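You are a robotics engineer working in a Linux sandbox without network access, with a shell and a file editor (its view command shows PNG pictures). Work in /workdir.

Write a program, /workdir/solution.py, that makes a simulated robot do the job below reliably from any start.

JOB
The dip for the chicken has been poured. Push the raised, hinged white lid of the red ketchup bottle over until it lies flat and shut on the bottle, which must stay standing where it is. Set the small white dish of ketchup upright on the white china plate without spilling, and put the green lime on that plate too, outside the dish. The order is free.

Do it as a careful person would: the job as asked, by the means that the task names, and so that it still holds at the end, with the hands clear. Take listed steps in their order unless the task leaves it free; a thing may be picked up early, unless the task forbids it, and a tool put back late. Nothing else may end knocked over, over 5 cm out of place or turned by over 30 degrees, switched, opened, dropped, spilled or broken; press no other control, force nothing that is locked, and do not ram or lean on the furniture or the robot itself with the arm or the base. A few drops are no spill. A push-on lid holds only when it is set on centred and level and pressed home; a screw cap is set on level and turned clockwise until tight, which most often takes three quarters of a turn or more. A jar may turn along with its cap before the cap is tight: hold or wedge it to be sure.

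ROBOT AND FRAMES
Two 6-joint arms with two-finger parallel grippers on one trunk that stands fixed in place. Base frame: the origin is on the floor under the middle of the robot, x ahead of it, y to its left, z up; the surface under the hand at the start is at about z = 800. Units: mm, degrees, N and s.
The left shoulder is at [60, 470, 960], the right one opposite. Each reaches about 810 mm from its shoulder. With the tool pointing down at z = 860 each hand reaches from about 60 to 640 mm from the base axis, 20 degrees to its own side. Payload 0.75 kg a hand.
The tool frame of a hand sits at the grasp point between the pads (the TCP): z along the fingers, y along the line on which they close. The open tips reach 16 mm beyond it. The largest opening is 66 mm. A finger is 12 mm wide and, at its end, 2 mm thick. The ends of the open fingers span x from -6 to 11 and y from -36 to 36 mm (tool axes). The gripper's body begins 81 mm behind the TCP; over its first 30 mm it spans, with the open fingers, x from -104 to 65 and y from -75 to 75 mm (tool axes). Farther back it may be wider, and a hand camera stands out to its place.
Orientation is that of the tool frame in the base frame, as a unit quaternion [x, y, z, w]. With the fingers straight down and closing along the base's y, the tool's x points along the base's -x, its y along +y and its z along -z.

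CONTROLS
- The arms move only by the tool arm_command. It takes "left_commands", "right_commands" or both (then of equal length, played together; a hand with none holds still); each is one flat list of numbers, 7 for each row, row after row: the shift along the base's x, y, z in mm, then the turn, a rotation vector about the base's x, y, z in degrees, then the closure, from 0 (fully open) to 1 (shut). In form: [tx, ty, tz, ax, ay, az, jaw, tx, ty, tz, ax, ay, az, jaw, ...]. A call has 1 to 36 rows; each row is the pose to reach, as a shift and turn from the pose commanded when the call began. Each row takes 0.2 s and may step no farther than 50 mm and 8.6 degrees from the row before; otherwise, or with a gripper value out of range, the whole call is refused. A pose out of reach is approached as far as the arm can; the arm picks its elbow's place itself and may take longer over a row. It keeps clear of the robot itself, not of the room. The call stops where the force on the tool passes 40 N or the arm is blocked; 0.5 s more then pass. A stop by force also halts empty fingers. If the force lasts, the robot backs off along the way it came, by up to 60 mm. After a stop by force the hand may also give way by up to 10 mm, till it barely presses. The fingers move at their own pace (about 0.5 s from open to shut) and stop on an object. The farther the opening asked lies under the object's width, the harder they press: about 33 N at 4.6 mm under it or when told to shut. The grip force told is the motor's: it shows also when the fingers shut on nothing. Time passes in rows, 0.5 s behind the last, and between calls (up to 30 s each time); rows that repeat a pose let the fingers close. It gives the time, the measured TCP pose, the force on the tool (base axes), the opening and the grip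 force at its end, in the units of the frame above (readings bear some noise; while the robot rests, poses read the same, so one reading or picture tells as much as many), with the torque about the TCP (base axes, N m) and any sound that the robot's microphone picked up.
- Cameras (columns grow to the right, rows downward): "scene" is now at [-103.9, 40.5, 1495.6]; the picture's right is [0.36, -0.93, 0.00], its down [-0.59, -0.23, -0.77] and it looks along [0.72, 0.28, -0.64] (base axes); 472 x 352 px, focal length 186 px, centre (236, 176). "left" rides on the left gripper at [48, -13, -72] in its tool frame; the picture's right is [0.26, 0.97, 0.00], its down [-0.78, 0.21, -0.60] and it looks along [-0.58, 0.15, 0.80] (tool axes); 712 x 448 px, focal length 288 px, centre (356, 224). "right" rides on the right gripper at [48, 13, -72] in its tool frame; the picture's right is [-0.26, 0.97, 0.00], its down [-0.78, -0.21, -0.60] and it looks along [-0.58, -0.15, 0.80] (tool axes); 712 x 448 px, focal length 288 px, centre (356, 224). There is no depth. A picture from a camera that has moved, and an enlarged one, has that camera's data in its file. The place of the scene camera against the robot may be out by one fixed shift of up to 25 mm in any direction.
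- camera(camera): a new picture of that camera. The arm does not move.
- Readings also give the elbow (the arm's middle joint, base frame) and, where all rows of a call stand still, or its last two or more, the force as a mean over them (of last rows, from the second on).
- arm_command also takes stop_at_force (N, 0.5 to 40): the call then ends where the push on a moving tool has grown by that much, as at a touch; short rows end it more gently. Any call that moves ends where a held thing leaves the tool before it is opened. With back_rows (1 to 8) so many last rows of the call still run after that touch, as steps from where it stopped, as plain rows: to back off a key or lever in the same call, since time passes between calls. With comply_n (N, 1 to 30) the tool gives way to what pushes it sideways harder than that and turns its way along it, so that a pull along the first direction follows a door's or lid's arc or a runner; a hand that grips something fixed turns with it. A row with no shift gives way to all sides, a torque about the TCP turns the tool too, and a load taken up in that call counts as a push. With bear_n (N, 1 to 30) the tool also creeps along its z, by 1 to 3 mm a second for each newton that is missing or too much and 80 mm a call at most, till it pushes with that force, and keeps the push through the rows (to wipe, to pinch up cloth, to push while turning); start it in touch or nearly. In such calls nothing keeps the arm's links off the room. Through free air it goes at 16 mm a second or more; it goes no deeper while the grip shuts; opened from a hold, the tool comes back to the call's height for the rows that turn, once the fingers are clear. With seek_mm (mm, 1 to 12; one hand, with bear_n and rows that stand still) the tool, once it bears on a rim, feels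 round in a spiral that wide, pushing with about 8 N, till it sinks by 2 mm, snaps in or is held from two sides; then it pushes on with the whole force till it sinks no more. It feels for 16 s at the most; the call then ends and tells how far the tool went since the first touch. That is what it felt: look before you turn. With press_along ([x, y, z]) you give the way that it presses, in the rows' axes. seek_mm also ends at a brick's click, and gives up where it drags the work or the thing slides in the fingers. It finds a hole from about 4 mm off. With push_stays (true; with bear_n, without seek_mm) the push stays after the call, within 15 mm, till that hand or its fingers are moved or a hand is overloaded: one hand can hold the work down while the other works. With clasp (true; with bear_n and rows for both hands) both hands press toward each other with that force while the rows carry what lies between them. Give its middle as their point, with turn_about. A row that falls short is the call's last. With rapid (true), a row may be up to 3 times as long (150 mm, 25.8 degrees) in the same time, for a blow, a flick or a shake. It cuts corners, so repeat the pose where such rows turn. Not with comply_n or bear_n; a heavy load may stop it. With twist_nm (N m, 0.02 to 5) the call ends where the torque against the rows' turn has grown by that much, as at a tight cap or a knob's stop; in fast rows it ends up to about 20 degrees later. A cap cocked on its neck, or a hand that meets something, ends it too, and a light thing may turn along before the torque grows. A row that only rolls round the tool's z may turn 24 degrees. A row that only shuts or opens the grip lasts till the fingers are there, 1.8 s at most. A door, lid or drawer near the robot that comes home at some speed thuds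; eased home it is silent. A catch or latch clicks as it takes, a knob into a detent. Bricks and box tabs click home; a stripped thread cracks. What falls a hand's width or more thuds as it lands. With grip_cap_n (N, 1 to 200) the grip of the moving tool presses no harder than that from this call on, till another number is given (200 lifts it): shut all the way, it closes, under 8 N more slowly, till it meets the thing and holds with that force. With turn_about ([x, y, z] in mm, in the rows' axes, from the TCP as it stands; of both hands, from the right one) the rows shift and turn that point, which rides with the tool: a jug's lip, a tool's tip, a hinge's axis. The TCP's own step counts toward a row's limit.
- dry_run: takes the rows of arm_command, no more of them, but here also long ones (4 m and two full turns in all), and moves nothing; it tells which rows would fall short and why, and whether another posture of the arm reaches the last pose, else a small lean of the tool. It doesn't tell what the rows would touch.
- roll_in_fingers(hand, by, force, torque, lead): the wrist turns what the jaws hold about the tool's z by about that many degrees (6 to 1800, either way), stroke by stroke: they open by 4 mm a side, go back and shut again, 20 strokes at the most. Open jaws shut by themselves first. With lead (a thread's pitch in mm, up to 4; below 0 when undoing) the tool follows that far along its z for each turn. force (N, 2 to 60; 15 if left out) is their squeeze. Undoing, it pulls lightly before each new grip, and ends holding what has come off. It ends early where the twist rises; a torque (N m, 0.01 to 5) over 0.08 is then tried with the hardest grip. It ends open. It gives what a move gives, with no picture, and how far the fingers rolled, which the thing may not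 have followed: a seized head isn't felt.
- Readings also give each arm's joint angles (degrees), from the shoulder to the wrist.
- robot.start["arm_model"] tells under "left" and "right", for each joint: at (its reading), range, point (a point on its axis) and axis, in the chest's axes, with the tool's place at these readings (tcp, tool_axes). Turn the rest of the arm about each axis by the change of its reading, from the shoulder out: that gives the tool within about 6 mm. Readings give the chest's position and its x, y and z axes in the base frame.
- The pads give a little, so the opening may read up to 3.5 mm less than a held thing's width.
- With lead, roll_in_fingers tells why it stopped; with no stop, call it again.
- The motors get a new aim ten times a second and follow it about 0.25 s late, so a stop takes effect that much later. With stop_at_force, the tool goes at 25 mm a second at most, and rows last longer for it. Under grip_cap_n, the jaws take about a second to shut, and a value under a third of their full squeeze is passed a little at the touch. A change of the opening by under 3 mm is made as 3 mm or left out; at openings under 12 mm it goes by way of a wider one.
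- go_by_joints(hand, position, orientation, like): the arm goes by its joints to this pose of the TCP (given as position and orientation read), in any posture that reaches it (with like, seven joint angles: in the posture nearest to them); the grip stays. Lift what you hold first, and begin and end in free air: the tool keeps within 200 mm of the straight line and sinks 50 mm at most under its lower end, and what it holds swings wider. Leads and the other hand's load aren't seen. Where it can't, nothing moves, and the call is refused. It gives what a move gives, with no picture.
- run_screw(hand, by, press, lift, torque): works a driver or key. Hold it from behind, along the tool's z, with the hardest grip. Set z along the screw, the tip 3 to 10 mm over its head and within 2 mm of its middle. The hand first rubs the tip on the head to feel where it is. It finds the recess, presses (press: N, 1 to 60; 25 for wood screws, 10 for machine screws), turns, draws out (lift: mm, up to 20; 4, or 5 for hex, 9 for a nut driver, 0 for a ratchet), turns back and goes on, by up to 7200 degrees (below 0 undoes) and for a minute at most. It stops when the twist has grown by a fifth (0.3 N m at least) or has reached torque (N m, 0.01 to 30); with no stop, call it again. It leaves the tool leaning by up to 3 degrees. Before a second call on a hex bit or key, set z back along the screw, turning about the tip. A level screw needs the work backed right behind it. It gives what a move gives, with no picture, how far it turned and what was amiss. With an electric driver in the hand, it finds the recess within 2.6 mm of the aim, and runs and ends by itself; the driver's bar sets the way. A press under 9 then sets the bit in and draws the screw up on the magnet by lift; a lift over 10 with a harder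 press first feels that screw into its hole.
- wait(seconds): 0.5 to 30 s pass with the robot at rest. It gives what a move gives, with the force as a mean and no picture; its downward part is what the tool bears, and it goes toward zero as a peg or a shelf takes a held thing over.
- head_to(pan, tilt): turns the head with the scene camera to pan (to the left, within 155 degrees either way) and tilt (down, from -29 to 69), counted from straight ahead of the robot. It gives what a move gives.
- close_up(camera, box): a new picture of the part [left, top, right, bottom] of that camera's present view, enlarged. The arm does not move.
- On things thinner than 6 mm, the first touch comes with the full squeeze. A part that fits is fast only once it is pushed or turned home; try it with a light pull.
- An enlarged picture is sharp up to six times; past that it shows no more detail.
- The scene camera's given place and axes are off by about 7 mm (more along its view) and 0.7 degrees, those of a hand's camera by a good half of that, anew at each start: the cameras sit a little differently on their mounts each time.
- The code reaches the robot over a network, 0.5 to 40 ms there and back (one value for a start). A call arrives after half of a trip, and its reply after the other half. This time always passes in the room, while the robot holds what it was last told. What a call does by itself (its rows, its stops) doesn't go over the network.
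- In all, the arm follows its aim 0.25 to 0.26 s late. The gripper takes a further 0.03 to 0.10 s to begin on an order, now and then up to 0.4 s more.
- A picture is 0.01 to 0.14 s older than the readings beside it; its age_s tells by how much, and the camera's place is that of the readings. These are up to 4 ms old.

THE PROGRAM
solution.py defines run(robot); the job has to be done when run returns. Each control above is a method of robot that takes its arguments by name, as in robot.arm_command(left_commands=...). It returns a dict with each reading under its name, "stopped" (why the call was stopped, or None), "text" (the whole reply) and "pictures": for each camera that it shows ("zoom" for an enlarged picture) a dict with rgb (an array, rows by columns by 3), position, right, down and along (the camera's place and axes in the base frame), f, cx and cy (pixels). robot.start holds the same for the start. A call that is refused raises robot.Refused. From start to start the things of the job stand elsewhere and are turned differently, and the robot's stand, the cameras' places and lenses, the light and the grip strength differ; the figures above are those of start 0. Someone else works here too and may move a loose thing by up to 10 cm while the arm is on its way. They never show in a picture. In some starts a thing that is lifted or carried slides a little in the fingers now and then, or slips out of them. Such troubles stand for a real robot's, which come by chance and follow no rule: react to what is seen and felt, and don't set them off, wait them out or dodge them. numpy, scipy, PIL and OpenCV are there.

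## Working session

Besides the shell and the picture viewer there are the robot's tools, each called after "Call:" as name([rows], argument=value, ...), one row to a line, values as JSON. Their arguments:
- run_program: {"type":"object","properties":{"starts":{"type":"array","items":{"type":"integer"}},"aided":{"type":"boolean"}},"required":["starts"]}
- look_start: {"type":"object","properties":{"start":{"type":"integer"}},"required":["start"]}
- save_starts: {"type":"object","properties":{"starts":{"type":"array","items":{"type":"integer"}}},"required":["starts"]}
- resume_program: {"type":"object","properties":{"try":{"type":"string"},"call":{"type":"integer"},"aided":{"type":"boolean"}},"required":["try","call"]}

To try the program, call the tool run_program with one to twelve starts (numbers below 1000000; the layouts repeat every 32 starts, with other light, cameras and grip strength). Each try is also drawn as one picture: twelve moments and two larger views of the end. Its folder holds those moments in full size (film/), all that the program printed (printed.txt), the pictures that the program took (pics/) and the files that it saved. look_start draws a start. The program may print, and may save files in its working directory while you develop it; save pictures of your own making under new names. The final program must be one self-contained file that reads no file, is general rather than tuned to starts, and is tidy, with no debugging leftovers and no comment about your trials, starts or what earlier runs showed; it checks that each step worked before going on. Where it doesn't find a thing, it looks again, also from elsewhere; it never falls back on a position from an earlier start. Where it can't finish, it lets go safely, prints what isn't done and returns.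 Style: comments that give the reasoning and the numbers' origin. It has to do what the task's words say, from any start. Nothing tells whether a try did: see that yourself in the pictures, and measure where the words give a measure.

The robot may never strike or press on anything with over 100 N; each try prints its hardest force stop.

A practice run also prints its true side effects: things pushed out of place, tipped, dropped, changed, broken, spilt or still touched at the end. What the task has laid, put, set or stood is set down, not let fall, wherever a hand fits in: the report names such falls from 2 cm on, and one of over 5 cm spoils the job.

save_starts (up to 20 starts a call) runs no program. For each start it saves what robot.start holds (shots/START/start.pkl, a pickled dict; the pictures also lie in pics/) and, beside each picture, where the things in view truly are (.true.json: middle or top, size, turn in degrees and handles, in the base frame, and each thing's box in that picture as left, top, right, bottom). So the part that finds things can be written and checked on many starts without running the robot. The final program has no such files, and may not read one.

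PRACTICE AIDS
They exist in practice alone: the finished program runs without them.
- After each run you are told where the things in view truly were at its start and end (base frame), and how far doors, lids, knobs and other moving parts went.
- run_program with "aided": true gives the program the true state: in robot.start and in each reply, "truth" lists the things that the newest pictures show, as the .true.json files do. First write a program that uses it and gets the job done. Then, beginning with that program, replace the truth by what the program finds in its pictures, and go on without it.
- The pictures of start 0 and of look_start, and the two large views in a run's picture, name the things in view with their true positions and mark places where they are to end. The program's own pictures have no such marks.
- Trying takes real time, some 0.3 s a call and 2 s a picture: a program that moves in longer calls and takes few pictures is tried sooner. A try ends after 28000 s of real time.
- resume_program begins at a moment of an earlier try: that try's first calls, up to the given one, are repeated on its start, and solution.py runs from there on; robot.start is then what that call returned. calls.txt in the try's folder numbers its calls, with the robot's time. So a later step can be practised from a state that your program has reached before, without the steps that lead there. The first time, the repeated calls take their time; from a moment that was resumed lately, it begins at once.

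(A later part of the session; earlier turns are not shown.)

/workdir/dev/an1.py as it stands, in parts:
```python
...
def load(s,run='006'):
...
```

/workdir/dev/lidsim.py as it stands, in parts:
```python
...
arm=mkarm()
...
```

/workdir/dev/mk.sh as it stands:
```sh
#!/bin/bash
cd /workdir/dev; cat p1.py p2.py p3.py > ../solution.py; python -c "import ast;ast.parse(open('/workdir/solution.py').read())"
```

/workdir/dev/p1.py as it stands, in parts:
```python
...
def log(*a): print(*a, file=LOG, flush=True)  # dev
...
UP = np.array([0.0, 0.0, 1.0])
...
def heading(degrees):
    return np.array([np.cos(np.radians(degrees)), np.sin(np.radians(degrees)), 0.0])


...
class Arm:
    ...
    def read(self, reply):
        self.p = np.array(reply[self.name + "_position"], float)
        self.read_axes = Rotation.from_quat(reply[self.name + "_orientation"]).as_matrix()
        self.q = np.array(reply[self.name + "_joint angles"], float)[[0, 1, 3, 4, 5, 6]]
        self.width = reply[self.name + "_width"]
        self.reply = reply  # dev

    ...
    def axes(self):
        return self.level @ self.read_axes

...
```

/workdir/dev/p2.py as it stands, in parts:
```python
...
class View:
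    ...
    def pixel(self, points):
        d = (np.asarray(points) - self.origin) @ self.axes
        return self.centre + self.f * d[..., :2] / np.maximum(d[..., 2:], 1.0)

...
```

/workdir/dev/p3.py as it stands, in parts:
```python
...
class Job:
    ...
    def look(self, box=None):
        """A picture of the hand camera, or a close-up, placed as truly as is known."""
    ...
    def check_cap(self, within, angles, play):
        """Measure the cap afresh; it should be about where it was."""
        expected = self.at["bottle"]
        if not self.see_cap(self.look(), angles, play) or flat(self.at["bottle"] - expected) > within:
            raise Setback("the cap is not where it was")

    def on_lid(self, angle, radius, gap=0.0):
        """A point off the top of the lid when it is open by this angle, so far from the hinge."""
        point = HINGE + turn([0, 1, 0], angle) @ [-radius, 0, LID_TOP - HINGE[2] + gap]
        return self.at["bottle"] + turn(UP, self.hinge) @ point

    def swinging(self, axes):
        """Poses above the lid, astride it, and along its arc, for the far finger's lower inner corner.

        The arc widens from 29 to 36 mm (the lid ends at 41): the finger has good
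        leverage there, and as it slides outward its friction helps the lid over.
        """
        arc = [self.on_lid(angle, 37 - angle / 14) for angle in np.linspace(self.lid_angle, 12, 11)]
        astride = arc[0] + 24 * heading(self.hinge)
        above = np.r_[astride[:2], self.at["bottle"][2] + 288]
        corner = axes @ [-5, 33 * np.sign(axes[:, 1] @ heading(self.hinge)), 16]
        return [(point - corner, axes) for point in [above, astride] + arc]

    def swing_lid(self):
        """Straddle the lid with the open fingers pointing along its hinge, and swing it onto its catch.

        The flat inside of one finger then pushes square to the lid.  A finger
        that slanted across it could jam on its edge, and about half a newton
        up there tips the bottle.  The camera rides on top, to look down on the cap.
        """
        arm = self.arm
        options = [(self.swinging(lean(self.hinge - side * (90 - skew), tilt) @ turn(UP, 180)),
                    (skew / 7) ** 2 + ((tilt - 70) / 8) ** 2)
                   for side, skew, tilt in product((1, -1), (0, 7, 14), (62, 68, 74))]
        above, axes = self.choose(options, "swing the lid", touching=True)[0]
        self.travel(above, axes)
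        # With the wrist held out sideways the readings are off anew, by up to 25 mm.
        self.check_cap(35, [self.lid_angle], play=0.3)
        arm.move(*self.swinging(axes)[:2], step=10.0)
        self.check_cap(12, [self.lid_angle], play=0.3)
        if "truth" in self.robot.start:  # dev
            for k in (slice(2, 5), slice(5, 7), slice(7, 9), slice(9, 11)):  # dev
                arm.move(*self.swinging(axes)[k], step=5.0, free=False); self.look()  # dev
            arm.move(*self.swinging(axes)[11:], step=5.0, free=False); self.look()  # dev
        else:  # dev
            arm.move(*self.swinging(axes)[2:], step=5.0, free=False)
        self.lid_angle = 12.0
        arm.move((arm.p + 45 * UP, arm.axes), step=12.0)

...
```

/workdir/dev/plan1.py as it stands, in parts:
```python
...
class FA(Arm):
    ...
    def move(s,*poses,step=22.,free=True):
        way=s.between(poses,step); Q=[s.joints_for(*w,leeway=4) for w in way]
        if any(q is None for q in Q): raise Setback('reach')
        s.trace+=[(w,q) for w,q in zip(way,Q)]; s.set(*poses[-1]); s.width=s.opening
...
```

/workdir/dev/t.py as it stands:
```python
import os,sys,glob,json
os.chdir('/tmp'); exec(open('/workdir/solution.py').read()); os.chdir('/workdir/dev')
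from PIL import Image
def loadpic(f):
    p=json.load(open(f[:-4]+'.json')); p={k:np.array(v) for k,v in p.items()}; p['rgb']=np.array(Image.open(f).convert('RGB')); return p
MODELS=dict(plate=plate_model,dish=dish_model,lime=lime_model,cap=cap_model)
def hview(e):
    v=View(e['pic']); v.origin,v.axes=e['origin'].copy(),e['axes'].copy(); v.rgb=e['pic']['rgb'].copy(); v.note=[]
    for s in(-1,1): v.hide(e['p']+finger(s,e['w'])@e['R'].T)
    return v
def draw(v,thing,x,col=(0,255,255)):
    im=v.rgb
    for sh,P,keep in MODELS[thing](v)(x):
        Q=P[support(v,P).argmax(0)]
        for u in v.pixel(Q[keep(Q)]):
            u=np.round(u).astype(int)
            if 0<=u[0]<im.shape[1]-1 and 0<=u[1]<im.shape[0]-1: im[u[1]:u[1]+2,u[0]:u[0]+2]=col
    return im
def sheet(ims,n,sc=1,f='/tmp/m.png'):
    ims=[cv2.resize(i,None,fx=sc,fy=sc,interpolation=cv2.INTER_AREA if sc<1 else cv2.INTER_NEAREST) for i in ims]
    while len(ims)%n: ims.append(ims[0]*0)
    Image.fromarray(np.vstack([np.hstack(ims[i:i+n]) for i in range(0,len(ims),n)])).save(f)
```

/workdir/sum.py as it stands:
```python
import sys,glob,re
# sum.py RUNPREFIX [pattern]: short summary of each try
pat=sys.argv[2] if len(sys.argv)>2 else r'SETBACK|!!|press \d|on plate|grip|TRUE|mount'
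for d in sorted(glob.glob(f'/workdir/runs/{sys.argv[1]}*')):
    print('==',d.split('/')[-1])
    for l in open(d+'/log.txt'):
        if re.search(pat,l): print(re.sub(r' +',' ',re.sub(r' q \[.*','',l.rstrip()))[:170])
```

View /tmp/m.png

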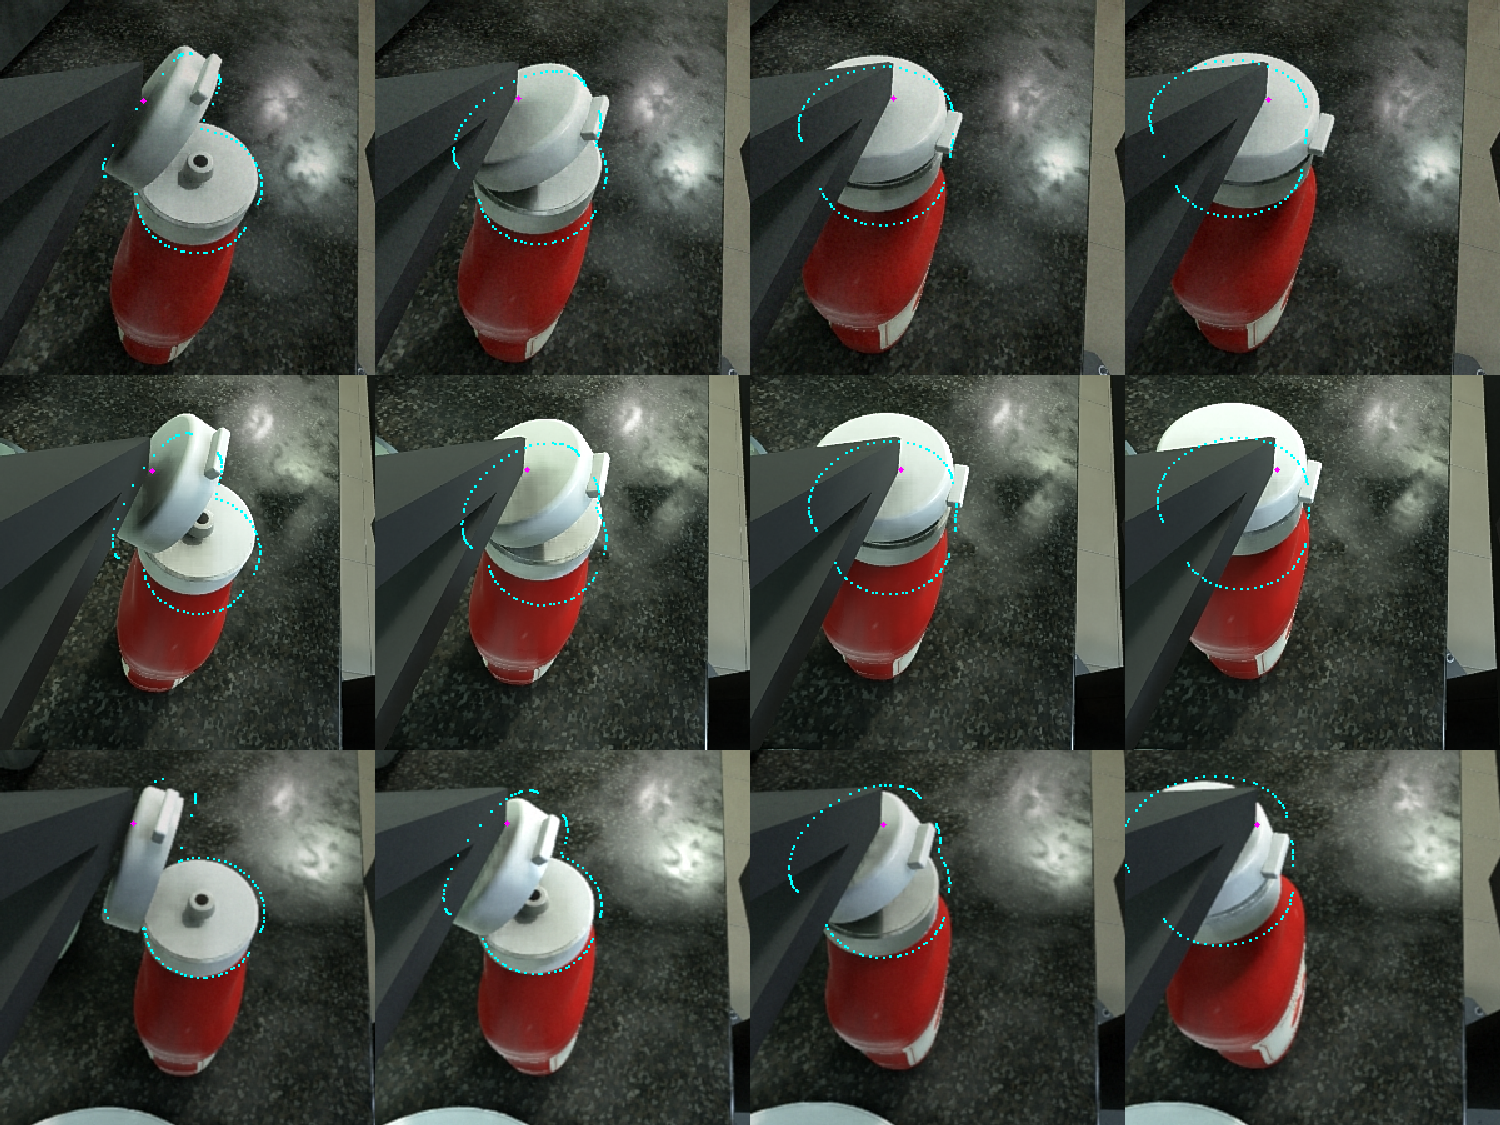

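```bash
cd /workdir; python - <<'E'
s=open('dev/p3.py').read()
a=s.index('    def swinging('); b=s.index('    def swing_lid(')
s=s[:a]+'''    def swinging(self, axes):
        """Poses above the lid, astride it, close behind it and along its arc.

        They are for the far finger's lower inner corner.  The arc widens from 29
        to 36 mm (the lid ends at 41): the finger has good leverage there, and as
        it slides outward its friction helps the lid over.
        """
        arc = [self.on_lid(angle, 37 - angle / 14) for angle in np.linspace(self.lid_angle, 12, 11)]
        back = heading(self.hinge)
        astride, behind = arc[0] + 26 * back, arc[0] + 14 * back + 3 * UP
        above = np.r_[astride[:2], self.at["bottle"][2] + 288]
        corner = axes @ [-5, 33 * np.sign(axes[:, 1] @ back), 16]
        return [(point - corner, axes) for point in [above, astride, behind] + arc]

'''+s[b:]
a=s.index('        arm.move(*self.swinging(axes)[:2], step=10.0)'); b=s.index('        self.lid_angle = 12.0')
s=s[:a]+'''        # The joints' play and friction shift the hand as they turn round, so the last
        # look comes after they have begun to move the way of the swing.
        above, astride, behind = self.swinging(axes)[:3]
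        arm.move(above, astride, step=10.0)
        arm.move(behind, step=5.0)
        self.check_cap(15, [self.lid_angle], play=2.0)
        if "truth" in self.robot.start:  # dev
            for k in (slice(3, 6), slice(6, 10), slice(10, 12), slice(12, 14)):  # dev
                arm.move(*self.swinging(axes)[k], step=5.0, free=False); self.look()  # dev
        else:  # dev
            arm.move(*self.swinging(axes)[3:], step=5.0, free=False)
'''+s[b:]
open('dev/p3.py','w').write(s)
E
dev/mk.sh; cd dev; python plan1.py | cut -c1-150 | tail -4
```

```text
27 [450. -82.] T35 h-73 q2=45 room56 | swing T74 h-87 | press T44 | min q2 36 q4 38 maxstep 7 n224 top1125
31 [450. -93.] T39 h-83 q2=45 room54 | swing T74 h-85 | press T47 | min q2 33 q4 37 maxstep 7 n210 top1126
17 [450. -98.] T39 h-84 q2=47 room54 | swing T74 h-89 | press T47 | min q2 37 q4 36 maxstep 7 n210 top1125
19 [ 450. -121.] T39 h-74 q2=52 room54 | swing T74 h-90 | press T47 | min q2 32 q4 37 maxstep 7 n228 top1125
```

Call:
run_program(starts=[36,40,59,32,38,39], aided=true)

```text
start 36: the program ran to its end; ended at 135 s after 85 calls; force stops 0; side effects: none; picture: runs/018_start36/film.png
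truly, at the start (base frame, mm): tomato ketchup bottle flip lid middle [431.0, -31.0, 1014.0], turned to 110.0 degrees (shut 0.0, open 150.0); dip dish middle [492.0, 319.0, 815.0], turned 97.0 degrees; serving plate middle [430.0, 149.0, 812.0], turned -90.0 degrees; lime middle [292.0, 292.0, 823.0], turned -94.0 degrees; tomato ketchup bottle middle [400.0, -31.0, 898.0], turned -90.0 degrees; skimmer middle [624.0, -305.0, 1054.0], turned 136.0 degrees; fried drumstick middle [615.0, -562.0, 936.0], turned -90.0 degrees; fried thigh middle [644.0, -495.0, 943.0], turned -90.0 degrees; left burner knob middle [575.0, -400.0, 858.0], turned to -0.0 degrees (shut 0.0, open 170.0); mesh colander middle [659.0, -552.0, 945.0], turned -90.0 degrees; long fried chicken piece middle [715.0, -386.0, 1072.0], turned -90.0 degrees; middle burner knob middle [567.0, -630.0, 858.0], turned to -0.0 degrees (shut 0.0, open 170.0); small fried chicken piece middle [692.0, -477.0, 944.0], turned -89.0 degrees; fried drumstick middle [681.0, -553.0, 938.0], turned -90.0 degrees; fried thigh middle [665.0, -611.0, 938.0], turned -90.0 degrees
truly, at the end (base frame, mm): tomato ketchup bottle flip lid middle [400.0, -31.0, 1000.0], turned to -0.0 degrees (shut 0.0, open 150.0); dip dish middle [463.0, 149.0, 823.0], turned 84.0 degrees; serving plate middle [430.0, 149.0, 812.0], turned -90.0 degrees; lime middle [391.0, 146.0, 833.0], turned -3.0 degrees; garlic bulb middle [540.0, 464.0, 826.0], turned -90.0 degrees; skimmer middle [624.0, -305.0, 1054.0], turned 136.0 degrees; fried drumstick middle [615.0, -562.0, 936.0], turned -90.0 degrees; fried thigh middle [644.0, -495.0, 943.0], turned -90.0 degrees; left burner knob middle [575.0, -400.0, 858.0], turned to -0.0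 degrees (shut 0.0, open 170.0); onion middle [590.0, 539.0, 839.0], turned -90.0 degrees; mesh colander middle [659.0, -552.0, 945.0], turned -90.0 degrees; long fried chicken piece middle [715.0, -386.0, 1072.0], turned -90.0 degrees; middle burner knob middle [567.0, -630.0, 858.0], turned to -0.0 degrees (shut 0.0, open 170.0); small fried chicken piece middle [692.0, -477.0, 944.0], turned -89.0 degrees; fried drumstick middle [681.0, -553.0, 938.0], turned -90.0 degrees
truly, parts that move: tomato ketchup bottle flip lid turns from 0 (shut) to 150 (open) degrees: 110 at the start, -0 to 110 on the way, -0 at the end; left burner knob turns from 0 (shut) to 170 (open) degrees: -0 at the start, -0 to -0 on the way, -0 at the end; middle burner knob turns from 0 (shut) to 170 (open) degrees: -0 at the start, -0 to -0 on the way, -0 at the end; top left unit drawer slides from 0 (shut) to 595 (open) mm: 0 at the start, 0 to 0 on the way, 0 at the end; red pressure pin slides from 0 (shut) to 7 (open) mm: -0 at the start, -0 to -0 on the way, -0 at the end; second left unit drawer slides from 0 (shut) to 595 (open) mm: 0 at the start, 0 to 0 on the way, 0 at the end

start 40: the program ran to its end; ended at 134 s after 86 calls; force stops 0; side effects: none; picture: runs/018_start40/film.png
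truly, at the start (base frame, mm): tomato ketchup bottle flip lid middle [431.0, 1.0, 1014.0], turned to 110.0 degrees (shut 0.0, open 150.0); dip dish middle [307.0, 430.0, 815.0], turned -22.0 degrees; serving plate middle [430.0, 181.0, 812.0], turned -90.0 degrees; lime middle [404.0, 330.0, 823.0], turned 178.0 degrees; fried drumstick middle [615.0, -512.0, 936.0], turned -90.0 degrees; fried thigh middle [644.0, -445.0, 943.0], turned -90.0 degrees; skimmer middle [624.0, -255.0, 1054.0], turned 136.0 degrees; middle burner knob middle [567.0, -580.0, 858.0], turned to -0.0 degrees (shut 0.0, open 170.0); mesh colander middle [659.0, -502.0, 945.0], turned -90.0 degrees; left burner knob middle [575.0, -350.0, 858.0], turned to -0.0 degrees (shut 0.0, open 170.0); fried thigh middle [665.0, -561.0, 938.0], turned -90.0 degrees; fried drumstick middle [681.0, -503.0, 938.0], turned -90.0 degrees; long fried chicken piece middle [715.0, -336.0, 1072.0], turned -90.0 degrees; small fried chicken piece middle [692.0, -427.0, 944.0], turned -89.0 degrees
truly, at the end (base frame, mm): tomato ketchup bottle flip lid middle [400.0, 1.0, 1000.0], turned to -0.0 degrees (shut 0.0, open 150.0); dip dish middle [464.0, 178.0, 823.0], turned -39.0 degrees; serving plate middle [431.0, 182.0, 812.0], turned -92.0 degrees; lime middle [391.0, 183.0, 835.0], turned -180.0 degrees; garlic bulb middle [540.0, 496.0, 826.0], turned -90.0 degrees; fried drumstick middle [615.0, -512.0, 936.0], turned -90.0 degrees; fried thigh middle [644.0, -445.0, 943.0], turned -90.0 degrees; skimmer middle [624.0, -255.0, 1054.0], turned 136.0 degrees; middle burner knob middle [567.0, -580.0, 858.0], turned to -0.0 degrees (shut 0.0, open 170.0); mesh colander middle [659.0, -502.0, 945.0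], turned -90.0 degrees; left burner knob middle [575.0, -350.0, 858.0], turned to -0.0 degrees (shut 0.0, open 170.0); onion middle [590.0, 571.0, 839.0], turned -90.0 degrees; fried thigh middle [665.0, -561.0, 938.0], turned -90.0 degrees; fried drumstick middle [681.0, -503.0, 938.0], turned -90.0 degrees; long fried chicken piece middle [715.0, -336.0, 1072.0], turned -90.0 degrees; small fried chicken piece middle [692.0, -427.0, 944.0], turned -89.0 degrees
truly, parts that move: tomato ketchup bottle flip lid turns from 0 (shut) to 150 (open) degrees: 110 at the start, -0 to 110 on the way, -0 at the end; middle burner knob turns from 0 (shut) to 170 (open) degrees: -0 at the start, -0 to -0 on the way, -0 at the end; left burner knob turns from 0 (shut) to 170 (open) degrees: -0 at the start, -0 to -0 on the way, -0 at the end; top left unit drawer slides from 0 (shut) to 595 (open) mm: 0 at the start, 0 to 0 on the way, 0 at the end; second left unit drawer slides from 0 (shut) to 595 (open) mm: 0 at the start, 0 to 0 on the way, 0 at the end

start 59: the program ran to its end; ended at 135 s after 87 calls; force stops 0; side effects: none; picture: runs/018_start59/film.png
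truly, at the start (base frame, mm): tomato ketchup bottle flip lid middle [481.0, -82.0, 1014.0], turned to 110.0 degrees (shut 0.0, open 150.0); dip dish middle [533.0, 314.0, 815.0], turned -139.0 degrees; serving plate middle [475.0, 104.0, 812.0], turned 93.0 degrees; lime middle [324.0, 197.0, 823.0], turned 171.0 degrees; tomato ketchup bottle middle [450.0, -82.0, 898.0], turned -90.0 degrees; fried drumstick middle [665.0, -562.0, 936.0], turned -90.0 degrees; skimmer middle [674.0, -305.0, 1054.0], turned 136.0 degrees; left burner knob middle [625.0, -400.0, 858.0], turned to -0.0 degrees (shut 0.0, open 170.0)
truly, at the end (base frame, mm): tomato ketchup bottle flip lid middle [450.0, -82.0, 1000.0], turned to -0.0 degrees (shut 0.0, open 150.0); dip dish middle [505.0, 100.0, 822.0], turned 166.0 degrees; serving plate middle [475.0, 104.0, 812.0], turned 93.0 degrees; lime middle [436.0, 109.0, 832.0], turned 178.0 degrees; garlic bulb middle [590.0, 413.0, 826.0], turned -90.0 degrees; fried drumstick middle [665.0, -562.0, 936.0], turned -90.0 degrees; skimmer middle [674.0, -305.0, 1054.0], turned 136.0 degrees; onion middle [640.0, 488.0, 839.0], turned -90.0 degrees
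truly, parts that move: tomato ketchup bottle flip lid turns from 0 (shut) to 150 (open) degrees: 110 at the start, -0 to 110 on the way, -0 at the end; left burner knob turns from 0 (shut) to 170 (open) degrees: -0 at the start, -0 to -0 on the way, -0 at the end; top left unit drawer slides from 0 (shut) to 595 (open) mm: 0 at the start, 0 to 0 on the way, 0 at the end; second left unit drawer slides from 0 (shut) to 595 (open) mm: 0 at the start, 0 to 0 on the way, 0 at the end

start 32: the program ran to its end; ended at 137 s after 87 calls; force stops 0; side effects: none; picture: runs/018_start32/film.png
truly, at the start (base frame, mm): tomato ketchup bottle flip lid middle [480.0, -88.0, 1014.0], turned to 110.0 degrees (shut 0.0, open 150.0); dip dish middle [495.0, 276.0, 815.0], turned -70.0 degrees; serving plate middle [480.0, 92.0, 812.0], turned -90.0 degrees; lime middle [349.0, 246.0, 823.0], turned 93.0 degrees; tomato ketchup bottle middle [450.0, -88.0, 898.0], turned -90.0 degrees; fried drumstick middle [665.0, -612.0, 936.0], turned -90.0 degrees; middle burner knob middle [616.0, -680.0, 858.0], turned to -0.0 degrees (shut 0.0, open 170.0)
truly, at the end (base frame, mm): tomato ketchup bottle flip lid middle [450.0, -88.0, 1000.0], turned to -0.0 degrees (shut 0.0, open 150.0); dip dish middle [508.0, 83.0, 822.0], turned -68.0 degrees; serving plate middle [480.0, 92.0, 812.0], turned -90.0 degrees; lime middle [439.0, 102.0, 837.0], turned 172.0 degrees; garlic bulb middle [590.0, 407.0, 826.0], turned -90.0 degrees; fried drumstick middle [665.0, -612.0, 936.0], turned -90.0 degrees; onion middle [640.0, 482.0, 839.0], turned -90.0 degrees; middle burner knob middle [616.0, -680.0, 858.0], turned to -0.0 degrees (shut 0.0, open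 170.0)
truly, parts that move: tomato ketchup bottle flip lid turns from 0 (shut) to 150 (open) degrees: 110 at the start, -0 to 110 on the way, -0 at the end; middle burner knob turns from 0 (shut) to 170 (open) degrees: -0 at the start, -0 to -0 on the way, -0 at the end; top left unit drawer slides from 0 (shut) to 595 (open) mm: 0 at the start, 0 to 0 on the way, 0 at the end; left burner knob turns from 0 (shut) to 170 (open) degrees: -0 at the start, -0 to -0 on the way, -0 at the end; second left unit drawer slides from 0 (shut) to 595 (open) mm: 0 at the start, 0 to 0 on the way, 0 at the end; third left unit drawer slides from 0 (shut) to 595 (open) mm: 0 at the start, 0 to 0 on the way, 0 at the end

start 38: the program ran to its end; ended at 141 s after 89 calls; force stops 0; side effects: none; picture: runs/018_start38/film.png
truly, at the start (base frame, mm): tomato ketchup bottle flip lid middle [480.0, -75.0, 1014.0], turned to 110.0 degrees (shut 0.0, open 150.0); dip dish middle [436.0, 310.0, 815.0], turned -169.0 degrees; serving plate middle [480.0, 105.0, 812.0], turned -90.0 degrees; lime middle [319.0, 142.0, 823.0], turned 21.0 degrees; tomato ketchup bottle middle [450.0, -75.0, 898.0], turned -90.0 degrees; middle burner knob middle [617.0, -630.0, 858.0], turned to -0.0 degrees (shut 0.0, open 170.0); fried drumstick middle [665.0, -562.0, 936.0], turned -90.0 degrees
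truly, at the end (base frame, mm): tomato ketchup bottle flip lid middle [450.0, -75.0, 1000.0], turned to -0.0 degrees (shut 0.0, open 150.0); dip dish middle [509.0, 98.0, 822.0], turned 127.0 degrees; serving plate middle [480.0, 105.0, 812.0], turned -90.0 degrees; lime middle [440.0, 114.0, 834.0], turned -7.0 degrees; garlic bulb middle [590.0, 420.0, 826.0], turned -90.0 degrees; middle burner knob middle [617.0, -630.0, 858.0], turned to -0.0 degrees (shut 0.0, open 170.0); fried drumstick middle [665.0, -562.0, 936.0], turned -90.0 degrees; onion middle [640.0, 495.0, 839.0], turned -90.0 degrees
truly, parts that move: tomato ketchup bottle flip lid turns from 0 (shut) to 150 (open) degrees: 110 at the start, -0 to 110 on the way, -0 at the end; middle burner knob turns from 0 (shut) to 170 (open) degrees: -0 at the start, -0 to -0 on the way, -0 at the end; top left unit drawer slides from 0 (shut) to 595 (open) mm: 0 at the start, 0 to 0 on the way, 0 at the end; red pressure pin slides from 0 (shut) to 7 (open) mm: -0 at the start, -0 to -0 on the way, -0 at the end; left burner knob turns from 0 (shut) to 170 (open) degrees: -0 at the start, -0 to -0 on the way, -0 at the end; second left unit drawer slides from 0 (shut) to 595 (open) mm: 0 at the start, 0 to 0 on the way, 0 at the end

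start 39: the program ran to its end; ended at 164 s after 98 calls; force stops 2, the hardest at 46 N; side effects: none; picture: runs/018_start39/film.png
truly, at the start (base frame, mm): tomato ketchup bottle flip lid middle [481.0, 27.0, 1014.0], turned to 110.0 degrees (shut 0.0, open 150.0); dip dish middle [354.0, 429.0, 815.0], turned 64.0 degrees; serving plate middle [480.0, 207.0, 812.0], turned -90.0 degrees; lime middle [458.0, 386.0, 823.0], turned -119.0 degrees; tomato ketchup bottle middle [450.0, 27.0, 898.0], turned -90.0 degrees; skimmer middle [674.0, -355.0, 1054.0], turned 136.0 degrees; left burner knob middle [625.0, -450.0, 858.0], turned to -0.0 degrees (shut 0.0, open 170.0); fried drumstick middle [665.0, -612.0, 936.0], turned -90.0 degrees
truly, at the end (base frame, mm): tomato ketchup bottle flip lid middle [480.0, 26.0, 1015.0], turned to 110.1 degrees (shut 0.0, open 150.0); dip dish middle [509.0, 210.0, 821.0], turned 69.0 degrees; serving plate middle [480.0, 207.0, 812.0], turned -90.0 degrees; lime middle [441.0, 200.0, 831.0], turned -170.0 degrees; garlic bulb middle [590.0, 522.0, 826.0], turned -90.0 degrees; skimmer middle [674.0, -355.0, 1054.0], turned 136.0 degrees; left burner knob middle [625.0, -450.0, 858.0], turned to -0.0 degrees (shut 0.0, open 170.0); fried drumstick middle [665.0, -612.0, 936.0], turned -90.0 degrees
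truly, parts that move: tomato ketchup bottle flip lid turns from 0 (shut) to 150 (open) degrees: 110 at the start, 110 to 110.1 on the way, 110.1 at the end; left burner knob turns from 0 (shut) to 170 (open) degrees: -0 at the start, -0 to -0 on the way, -0 at the end; top left unit drawer slides from 0 (shut) to 595 (open) mm: 0 at the start, 0 to 0 on the way, 0 at the end; second left unit drawer slides from 0 (shut) to 595 (open) mm: 0 at the start, 0 to 0 on the way, 0 at the end
shut_lid: the cap is not where it was
shut_lid: the arm was stopped: stopped in row 2 (left hand): the force on the tool passed its limit at 41 N (the readings are from after the stop); the commanded pose is now the measured one
shut_lid: the arm was stopped: stopped in row 3 (left hand): the force on the tool passed its limit at 46 N (the readings are from after the stop); the commanded pose is now the measured one
shut_lid: the cap is not where it was
Not done: the bottle's lid is not shut
```

```bash
cd /workdir; python sum.py 018 'see cap|TRUE.*lid|SETBACK|!!|press \d|searched' | cut -c1-120
```

```text
== 018_start32
 TRUE plate [480, 92, 812] y-90 t0 | bottle [450, -88, 898] y-90 t0 | ip lid [480, -88, 1014] ang 110.0 | lime [349, 246
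see cap #4 [451.9 -97.1 800.1 0.1 110.8] 118 128
see cap #5 [441.6 -91.1 790.9 0.6 110.9] 128 130
see cap #6 [444.4 -90.6 792.3 -0.8 112.4] 106 132
 TRUE ip lid [474, -88, 1017] ang 91.3
 TRUE ip lid [459, -88, 1014] ang 48.3
 TRUE ip lid [454, -88, 1009] ang 27.4
 TRUE ip lid [451, -88, 1004] ang 9.4
 TRUE ip lid [451, -88, 1004] ang 9.3
see cap #11 [451.4 -99.1 797. 0.5 9.9] 77 84
see cap #12 [453.1 -95.1 801.2 6.5 6.5] 46 84 searched
press 2 [ 438.9 -86.7 1026.4] [ 2.9 -3.9 9.4]
 TRUE ip lid [450, -88, 1002] ang 4.1
press 4 [ 438.2 -85.8 1026.1] [ 1.1 -1.5 11.4]
 TRUE ip lid [450, -88, 1002] ang 3.8
press 6 [ 437.9 -85.3 1025.8] [-0.7 3.4 14.7]
 TRUE ip lid [450, -88, 1002] ang 3.6
 !! ['heard: click'] None
press 8 [ 437.7 -84.5 1024.1] [ 12.3 -16.1 26.5] heard: click
 TRUE plate [480, 92, 812] y-90 t0 | ip lid [450, -88, 1000] ang -0.0
see cap #13 [454. -96. 799.1 1. 1.8] 47 65 searched
 TRUE bottle [450, -88, 898] y-90 t0 | ip lid [450, -88, 1000] ang -0.0 | lime [439, 103, 854] y170 t2
see dish #28 [512.3 80.1 808.7 -0.8 -0.1] 111 141 searched
== 018_start36
 TRUE plate [430, 149, 812] y-90 t0 | bottle [400, -31, 898] y-90 t0 | ip lid [431, -31, 1014] ang 110.0 | lime [292, 29
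see cap #4 [410.2 -35.9 788.8 -5.1 107.4] 107 133
see cap #5 [394.6 -39.7 766.6 -3.9 107.2] 82 126 searched
see cap #6 [386.2 -37.5 777.8 -9. 104.5] 68 97 searched
 TRUE ip lid [421, -31, 1017] ang 82.9
 TRUE ip lid [404, -31, 1010] ang 30.3
 TRUE ip lid [401, -31, 1004] ang 11.0
 TRUE ip lid [400, -31, 1002] ang 4.7
 TRUE ip lid [400, -31, 1002] ang 5.2
see cap #11 [407.2 -37.2 785.1 -10.2 3.5] 69 75
see cap #12 [410.9 -34.8 791. -13. 2.3] 56 65
press 2 [ 395.5 -29.6 1017.3] [ 4. -7. 14.2]
 TRUE bottle [401, -32, 898] y-90 t1 | ip lid [402, -33, 1002] ang 3.4
 !! ['heard: click'] None
press 4 [ 394.3 -28.7 1015.5] [ 0.8 -3.2 14.3] heard: click
 TRUE ip lid [400, -31, 1000] ang -0.0
see cap #13 [411.2 -35.3 789.6 -9.8 -1.6] 61 69
see lime #24 [295.8 294.8 815.7 254. ] 42 52 searched
 TRUE ip lid [400, -31, 1000] ang -0.0 | lime [388, 145, 857] y-2 t4
see lime #25 [396. 150.2 834.2 173.7] 41 54 searched
see lime #26 [397.1 150.7 828.6 168.5] 40 53 searched
see lime #27 [398.5 152.2 809.4 179.6] 45 55 searched
== 018_start38
 TRUE plate [480, 105, 812] y-90 t0 | bottle [450, -75, 898] y-90 t0 | ip lid [480, -75, 1014] ang 110.0 | lime [319, 14
see plate #0 [469.9 109.6 804.8 -0.8 5.2] 52 52 searched
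see cap #4 [456.3 -71.6 803.3 -5.8 106.9] 106 131
see cap #5 [458. -69.8 799.1 -5.1 108.9] 120 134
see cap #6 [463.5 -66.9 798.8 -3.9 108.6] 70 129 searched
see cap #7 [464.4 -66.5 805.9 -4. 105.2] 96 119
 TRUE ip lid [474, -75, 1017] ang 90.1
 TRUE ip lid [458, -75, 1014] ang 44.3
 TRUE ip lid [453, -75, 1008] ang 22.3
 TRUE ip lid [450, -75, 1002] ang 5.3
see cap #12 [458.8 -71.6 798. -4.2 2.8] 73 77
see cap #13 [465.1 -65.6 793.5 -1.5 1.9] 68 77
press 2 [ 452.4 -58.5 1019.8] [ 7.3 -8.3 13.2]
 TRUE ip lid [450, -75, 1002] ang 4.3
press 4 [ 451.5 -56.4 1020. ] [-2.4 4.2 11.5]
 TRUE ip lid [450, -75, 1002] ang 4.0
press 6 [ 451.9 -56.2 1019.9] [ 2. -2.4 17.4]
 TRUE ip lid [450, -75, 1002] ang 3.9
press 8 [ 452.7 -55.4 1019.4] [ 11.4 -13.8 25.5]
 TRUE ip lid [450, -75, 1002] ang 3.5
 !! ['heard: click'] None
press 10 [ 452. -54.7 1018.1] [ 4.3 -6.2 24.9] heard: click
 TRUE plate [480, 105, 812] y-90 t0 | ip lid [450, -75, 1000] ang -0.0
see cap #14 [465. -66.1 793.4 -1.2 -3. ] 68 73
see dish #18 [437.8 317.8 812.4 1.7 2.1] 62 77 searched
see dish #19 [511. 104.5 839.7 -0.1 1.2] 61 79 searched
see dish #20 [506.6 111.1 824.3 0.8 -0.9] 52 77 searched
see dish #21 [507.7 110.7 808.1 -0.3 0.3] 48 75 searched
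see dish #22 [507.9 102.6 809.9 0. 0.7] 104 142 searched
see lime #25 [322.7 153.5 818.5 18. ] 41 54 searched
see lime #26 [438.6 117.7 842. 164.9] 42 53 searched
 TRUE bottle [450, -75, 898] y-90 t0 | ip lid [450, -75, 1000] ang -0.0 | lime [435, 115, 850] y-7 t1
see lime #27 [439.4 121.8 831.8 164.7] 42 53 searched
see lime #28 [443.6 121.1 815.9 343.1] 41 53 searched
== 018_start39
 TRUE plate [480, 207, 812] y-90 t0 | bottle [450, 27, 898] y-90 t0 | ip lid [481, 27, 1014] ang 110.0 | lime [458, 386,
see cap #4 [453. 19.9 791.2 347. 109.4] 107 133 searched
see cap #5 [455.7 22. 773.6 357.4 109.3] 63 127 searched FAILED
SETBACK shut_lid the cap is not where it was
see cap #6 [456.6 20.5 789.2 341. -47.4] 74 76 searched
see cap #7 [462.1 28.9 792.1 344.2 7. ] 62 77 searched
press 2 [ 445.4 37.3 1008.1] [ 2.1 -4.2 9. ]
press 4 [ 445.5 37.4 1008.1] [-2.4 2.5 7.5]
press 6 [ 445.5 37.5 1008.1] [ 0.7 -2.3 11.6]
 TRUE ip lid [480, 27, 1014] ang 110.0
press 8 [ 445.3 37.6 1008.1] [ 10.7 -12.1 21.4]
press 10 [ 445.1 37.8 1008. ] [ 12.9 -15.2 25. ]
 TRUE ip lid [480, 27, 1015] ang 110.0
press 13 [ 444.6 38.2 1008.2] [ 4.5 -5.8 24.1]
 TRUE bottle [449, 27, 898] y-90 t0 | ip lid [479, 28, 1015] ang 110.0
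press 16 [ 444.1 39. 1008.3] [ 0.4 -2.5 27.4]
 TRUE bottle [449, 28, 898] y-90 t1 | ip lid [478, 28, 1015] ang 110.0
press 19 [ 443.9 39.3 1008.3] [ 5.3 -8.2 35.1]
 TRUE ip lid [478, 29, 1015] ang 110.0
 !! ['stopped in row 2 (left hand): the force on the tool passed its limit at 41 N (the readings are from after the stop
SETBACK shut_lid the arm was stopped: stopped in row 2 (left hand): the force on the tool passed its limit at 41 N (the 
 TRUE ip lid [480, 27, 1014] ang 110.1
see cap #8 [455. 19.9 787.6 336. -49. ] 74 76
see cap #9 [461.8 28.3 792.3 345.1 -2.2] 64 79
press 2 [ 444.8 36.6 1007.9] [-5.3 4.7 3.4]
 TRUE bottle [450, 27, 898] y-90 t0 | ip lid [481, 27, 1014] ang 110.1
press 4 [ 444.9 36.7 1007.9] [-5.3 4.8 5.1]
press 6 [ 444.7 36.8 1008. ] [-9.2 8.2 7.9]
press 8 [ 445. 36.8 1008. ] [ 3.5 -6.2 20. ]
press 10 [ 445. 36.9 1008. ] [-1.3 1.8 16.8]
press 13 [ 444.3 37.5 1008.2] [-0.7 -0.2 20.5]
 TRUE ip lid [480, 27, 1015] ang 110.1
press 16 [ 444. 37.4 1008.2] [ 1.2 -3.6 29.7]
 TRUE ip lid [479, 27, 1015] ang 110.1
press 19 [ 444. 37.7 1008.3] [ 2.6 -3.3 33.7]
 TRUE bottle [449, 27, 898] y-90 t0 | ip lid [479, 28, 1015] ang 110.1
 !! ['stopped in row 3 (left hand): the force on the tool passed its limit at 46 N (the readings are from after the stop
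SETBACK shut_lid the arm was stopped: stopped in row 3 (left hand): the force on the tool passed its limit at 46 N (the 
 TRUE ip lid [480, 26, 1015] ang 110.1
see cap #10 [454. 22.6 791.6 347.1 110. ] 102 133 searched
see cap #11 [454.8 21.1 774.1 356.8 109.9] 54 126 searched FAILED
SETBACK shut_lid the cap is not where it was
see dish #18 [508. 210.7 804.3 -1. -0.3] 63 80 searched
 TRUE ip lid [480, 26, 1015] ang 110.1 | lime [439, 200, 852] y-171 t3
== 018_start40
 TRUE plate [430, 181, 812] y-90 t0 | bottle [400, 1, 898] y-90 t0 | ip lid [431, 1, 1014] ang 110.0 | lime [404, 330, 8
see cap #4 [403.7 -10.5 790.3 -4.5 108.3] 119 131
see cap #5 [389.9 -8.1 770.7 -3.3 108. ] 126 127
see cap #6 [384.3 -7.2 776.5 -6.4 107.6] 76 110 searched
 TRUE ip lid [425, 1, 1017] ang 93.5
 TRUE ip lid [408, 1, 1013] ang 43.5
 TRUE ip lid [402, 1, 1007] ang 20.0
 TRUE ip lid [400, 1, 1002] ang 5.2
 TRUE ip lid [400, 1, 1002] ang 5.3
see cap #11 [403.9 -11.6 788.3 -5.2 4.2] 73 77
see cap #12 [404.9 -11.8 796.1 -4.2 3.2] 58 70
press 2 [ 389.7 -7. 1023.5] [ 4.1 -7.9 16.6]
 TRUE bottle [401, 0, 898] y-90 t1 | ip lid [402, 0, 1002] ang 4.0
press 4 [ 388.7 -6.2 1023.1] [ 0.1 -1. 16.6]
 TRUE bottle [400, 0, 898] y-90 t0 | ip lid [401, 0, 1002] ang 3.6
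press 6 [ 388.1 -5.3 1022.7] [ 6.8 -12. 25.9]
 TRUE plate [430, 181, 812] y-90 t0 | bottle [400, 1, 898] y-90 t0 | ip lid [400, 1, 1002] ang 3.4
 !! ['heard: click'] None
press 8 [ 387.6 -5. 1021. ] [ 1.9 -0.9 21. ] heard: click
 TRUE ip lid [400, 1, 1000] ang -0.0 | lime [404, 330, 823] y178 t0 | p dish [307, 430, 815] y-22 t0
see cap #13 [405.5 -11.6 795.3 -8.4 -1. ] 61 71
see dish #20 [459.8 177.5 804.7 -1.2 -0.8] 60 76 searched
see plate #20 [433.3 183.4 794.3 0. -0. ] 8 12 searched
see dish #21 [466.6 168.2 803.1 0.6 -0.6] 95 143 searched
 TRUE ip lid [400, 1, 1000] ang -0.0 | lime [389, 184, 888] y179 t1
see lime #26 [396.9 178.8 828.6 351.3] 50 54 searched
see plate #27 [437.8 173.5 799.9 -0.3 0.1] 25 36 searched
see dish #28 [471.8 168. 804.5 -0.4 -3.3] 99 142 searched
== 018_start59
 TRUE plate [475, 104, 812] y93 t0 | bottle [450, -82, 898] y-90 t0 | ip lid [481, -82, 1014] ang 110.0 | lime [324, 197
see cap #4 [454.2 -85.6 796.4 -2.6 109.2] 124 134
see cap #5 [448.4 -83.4 784.7 -3. 109.1] 103 129 searched
see cap #6 [448.2 -83.5 791. -3.5 108.1] 93 125 searched
 TRUE ip lid [474, -82, 1017] ang 90.9
 TRUE ip lid [458, -82, 1013] ang 43.8
 TRUE ip lid [453, -82, 1008] ang 23.3
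 TRUE ip lid [450, -82, 1002] ang 5.2
see cap #11 [454.9 -87.6 793.9 -3.3 3.9] 73 78
see cap #12 [458.3 -84.7 794.7 -2.3 4.9] 68 83
press 2 [ 445. -77.6 1020.4] [ 11.2 -12.3 13.5]
 TRUE ip lid [450, -82, 1002] ang 4.1
press 4 [ 444.1 -75.9 1020.6] [ 6.3 -7.9 17.3]
 TRUE ip lid [450, -82, 1002] ang 3.9
press 6 [ 444.8 -75.4 1020.3] [ 1.3 -0.6 17.3]
 TRUE ip lid [450, -82, 1002] ang 3.6
 !! ['heard: click'] None
press 8 [ 442.9 -75.8 1018.6] [ 3.1 -3.8 21.1] heard: click
 TRUE ip lid [450, -82, 1000] ang -0.0
see cap #13 [457.7 -84.6 795.3 -4.3 -1.3] 69 75
see dish #18 [505.1 99.2 864.9 -1.1 0.9] 64 83 searched
see dish #19 [500.9 103.9 826.6 2.1 -1.2] 51 80 searched
see dish #20 [503.5 101.7 806.9 -1.9 -1.4] 56 84 searched
see dish #21 [507. 98.6 806.7 -1.4 0.2] 95 142 searched
 TRUE ip lid [450, -82, 1000] ang -0.0 | lime [433, 109, 853] y178 t1
see dish #28 [508.3 98.2 807.6 -2.2 1.3] 95 142 searched
```

```bash
cd /workdir/dev; cat > top.py <<'E'
from t import *
ims=[]
for a in sys.argv[1:]:
    r,ii=a.split(':'); D=pickle.load(open(glob.glob(f'../runs/{r}/log.pkl')[0],'rb'))
    for i in map(int,ii.split(',')):
        e=D['pics'][i]; v=hview(e); th,x=e['fits'][-1]; draw(v,th,x)
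        c=v.pixel(x[:3]+([10,0,205] if th=='cap' else [0,0,20])).astype(int); h=95
        ims.append(np.pad(v.rgb,((300,300),(300,300),(0,0)))[c[1]+300-h:c[1]+300+h,c[0]+300-h:c[0]+300+h].copy())
sheet(ims,4,2)
E
python top.py 018_start39:4,5,6,7,8,9,10,11 018_start36:5,6 018_start38:6 018_start32:12
```

```text
(no output)
```

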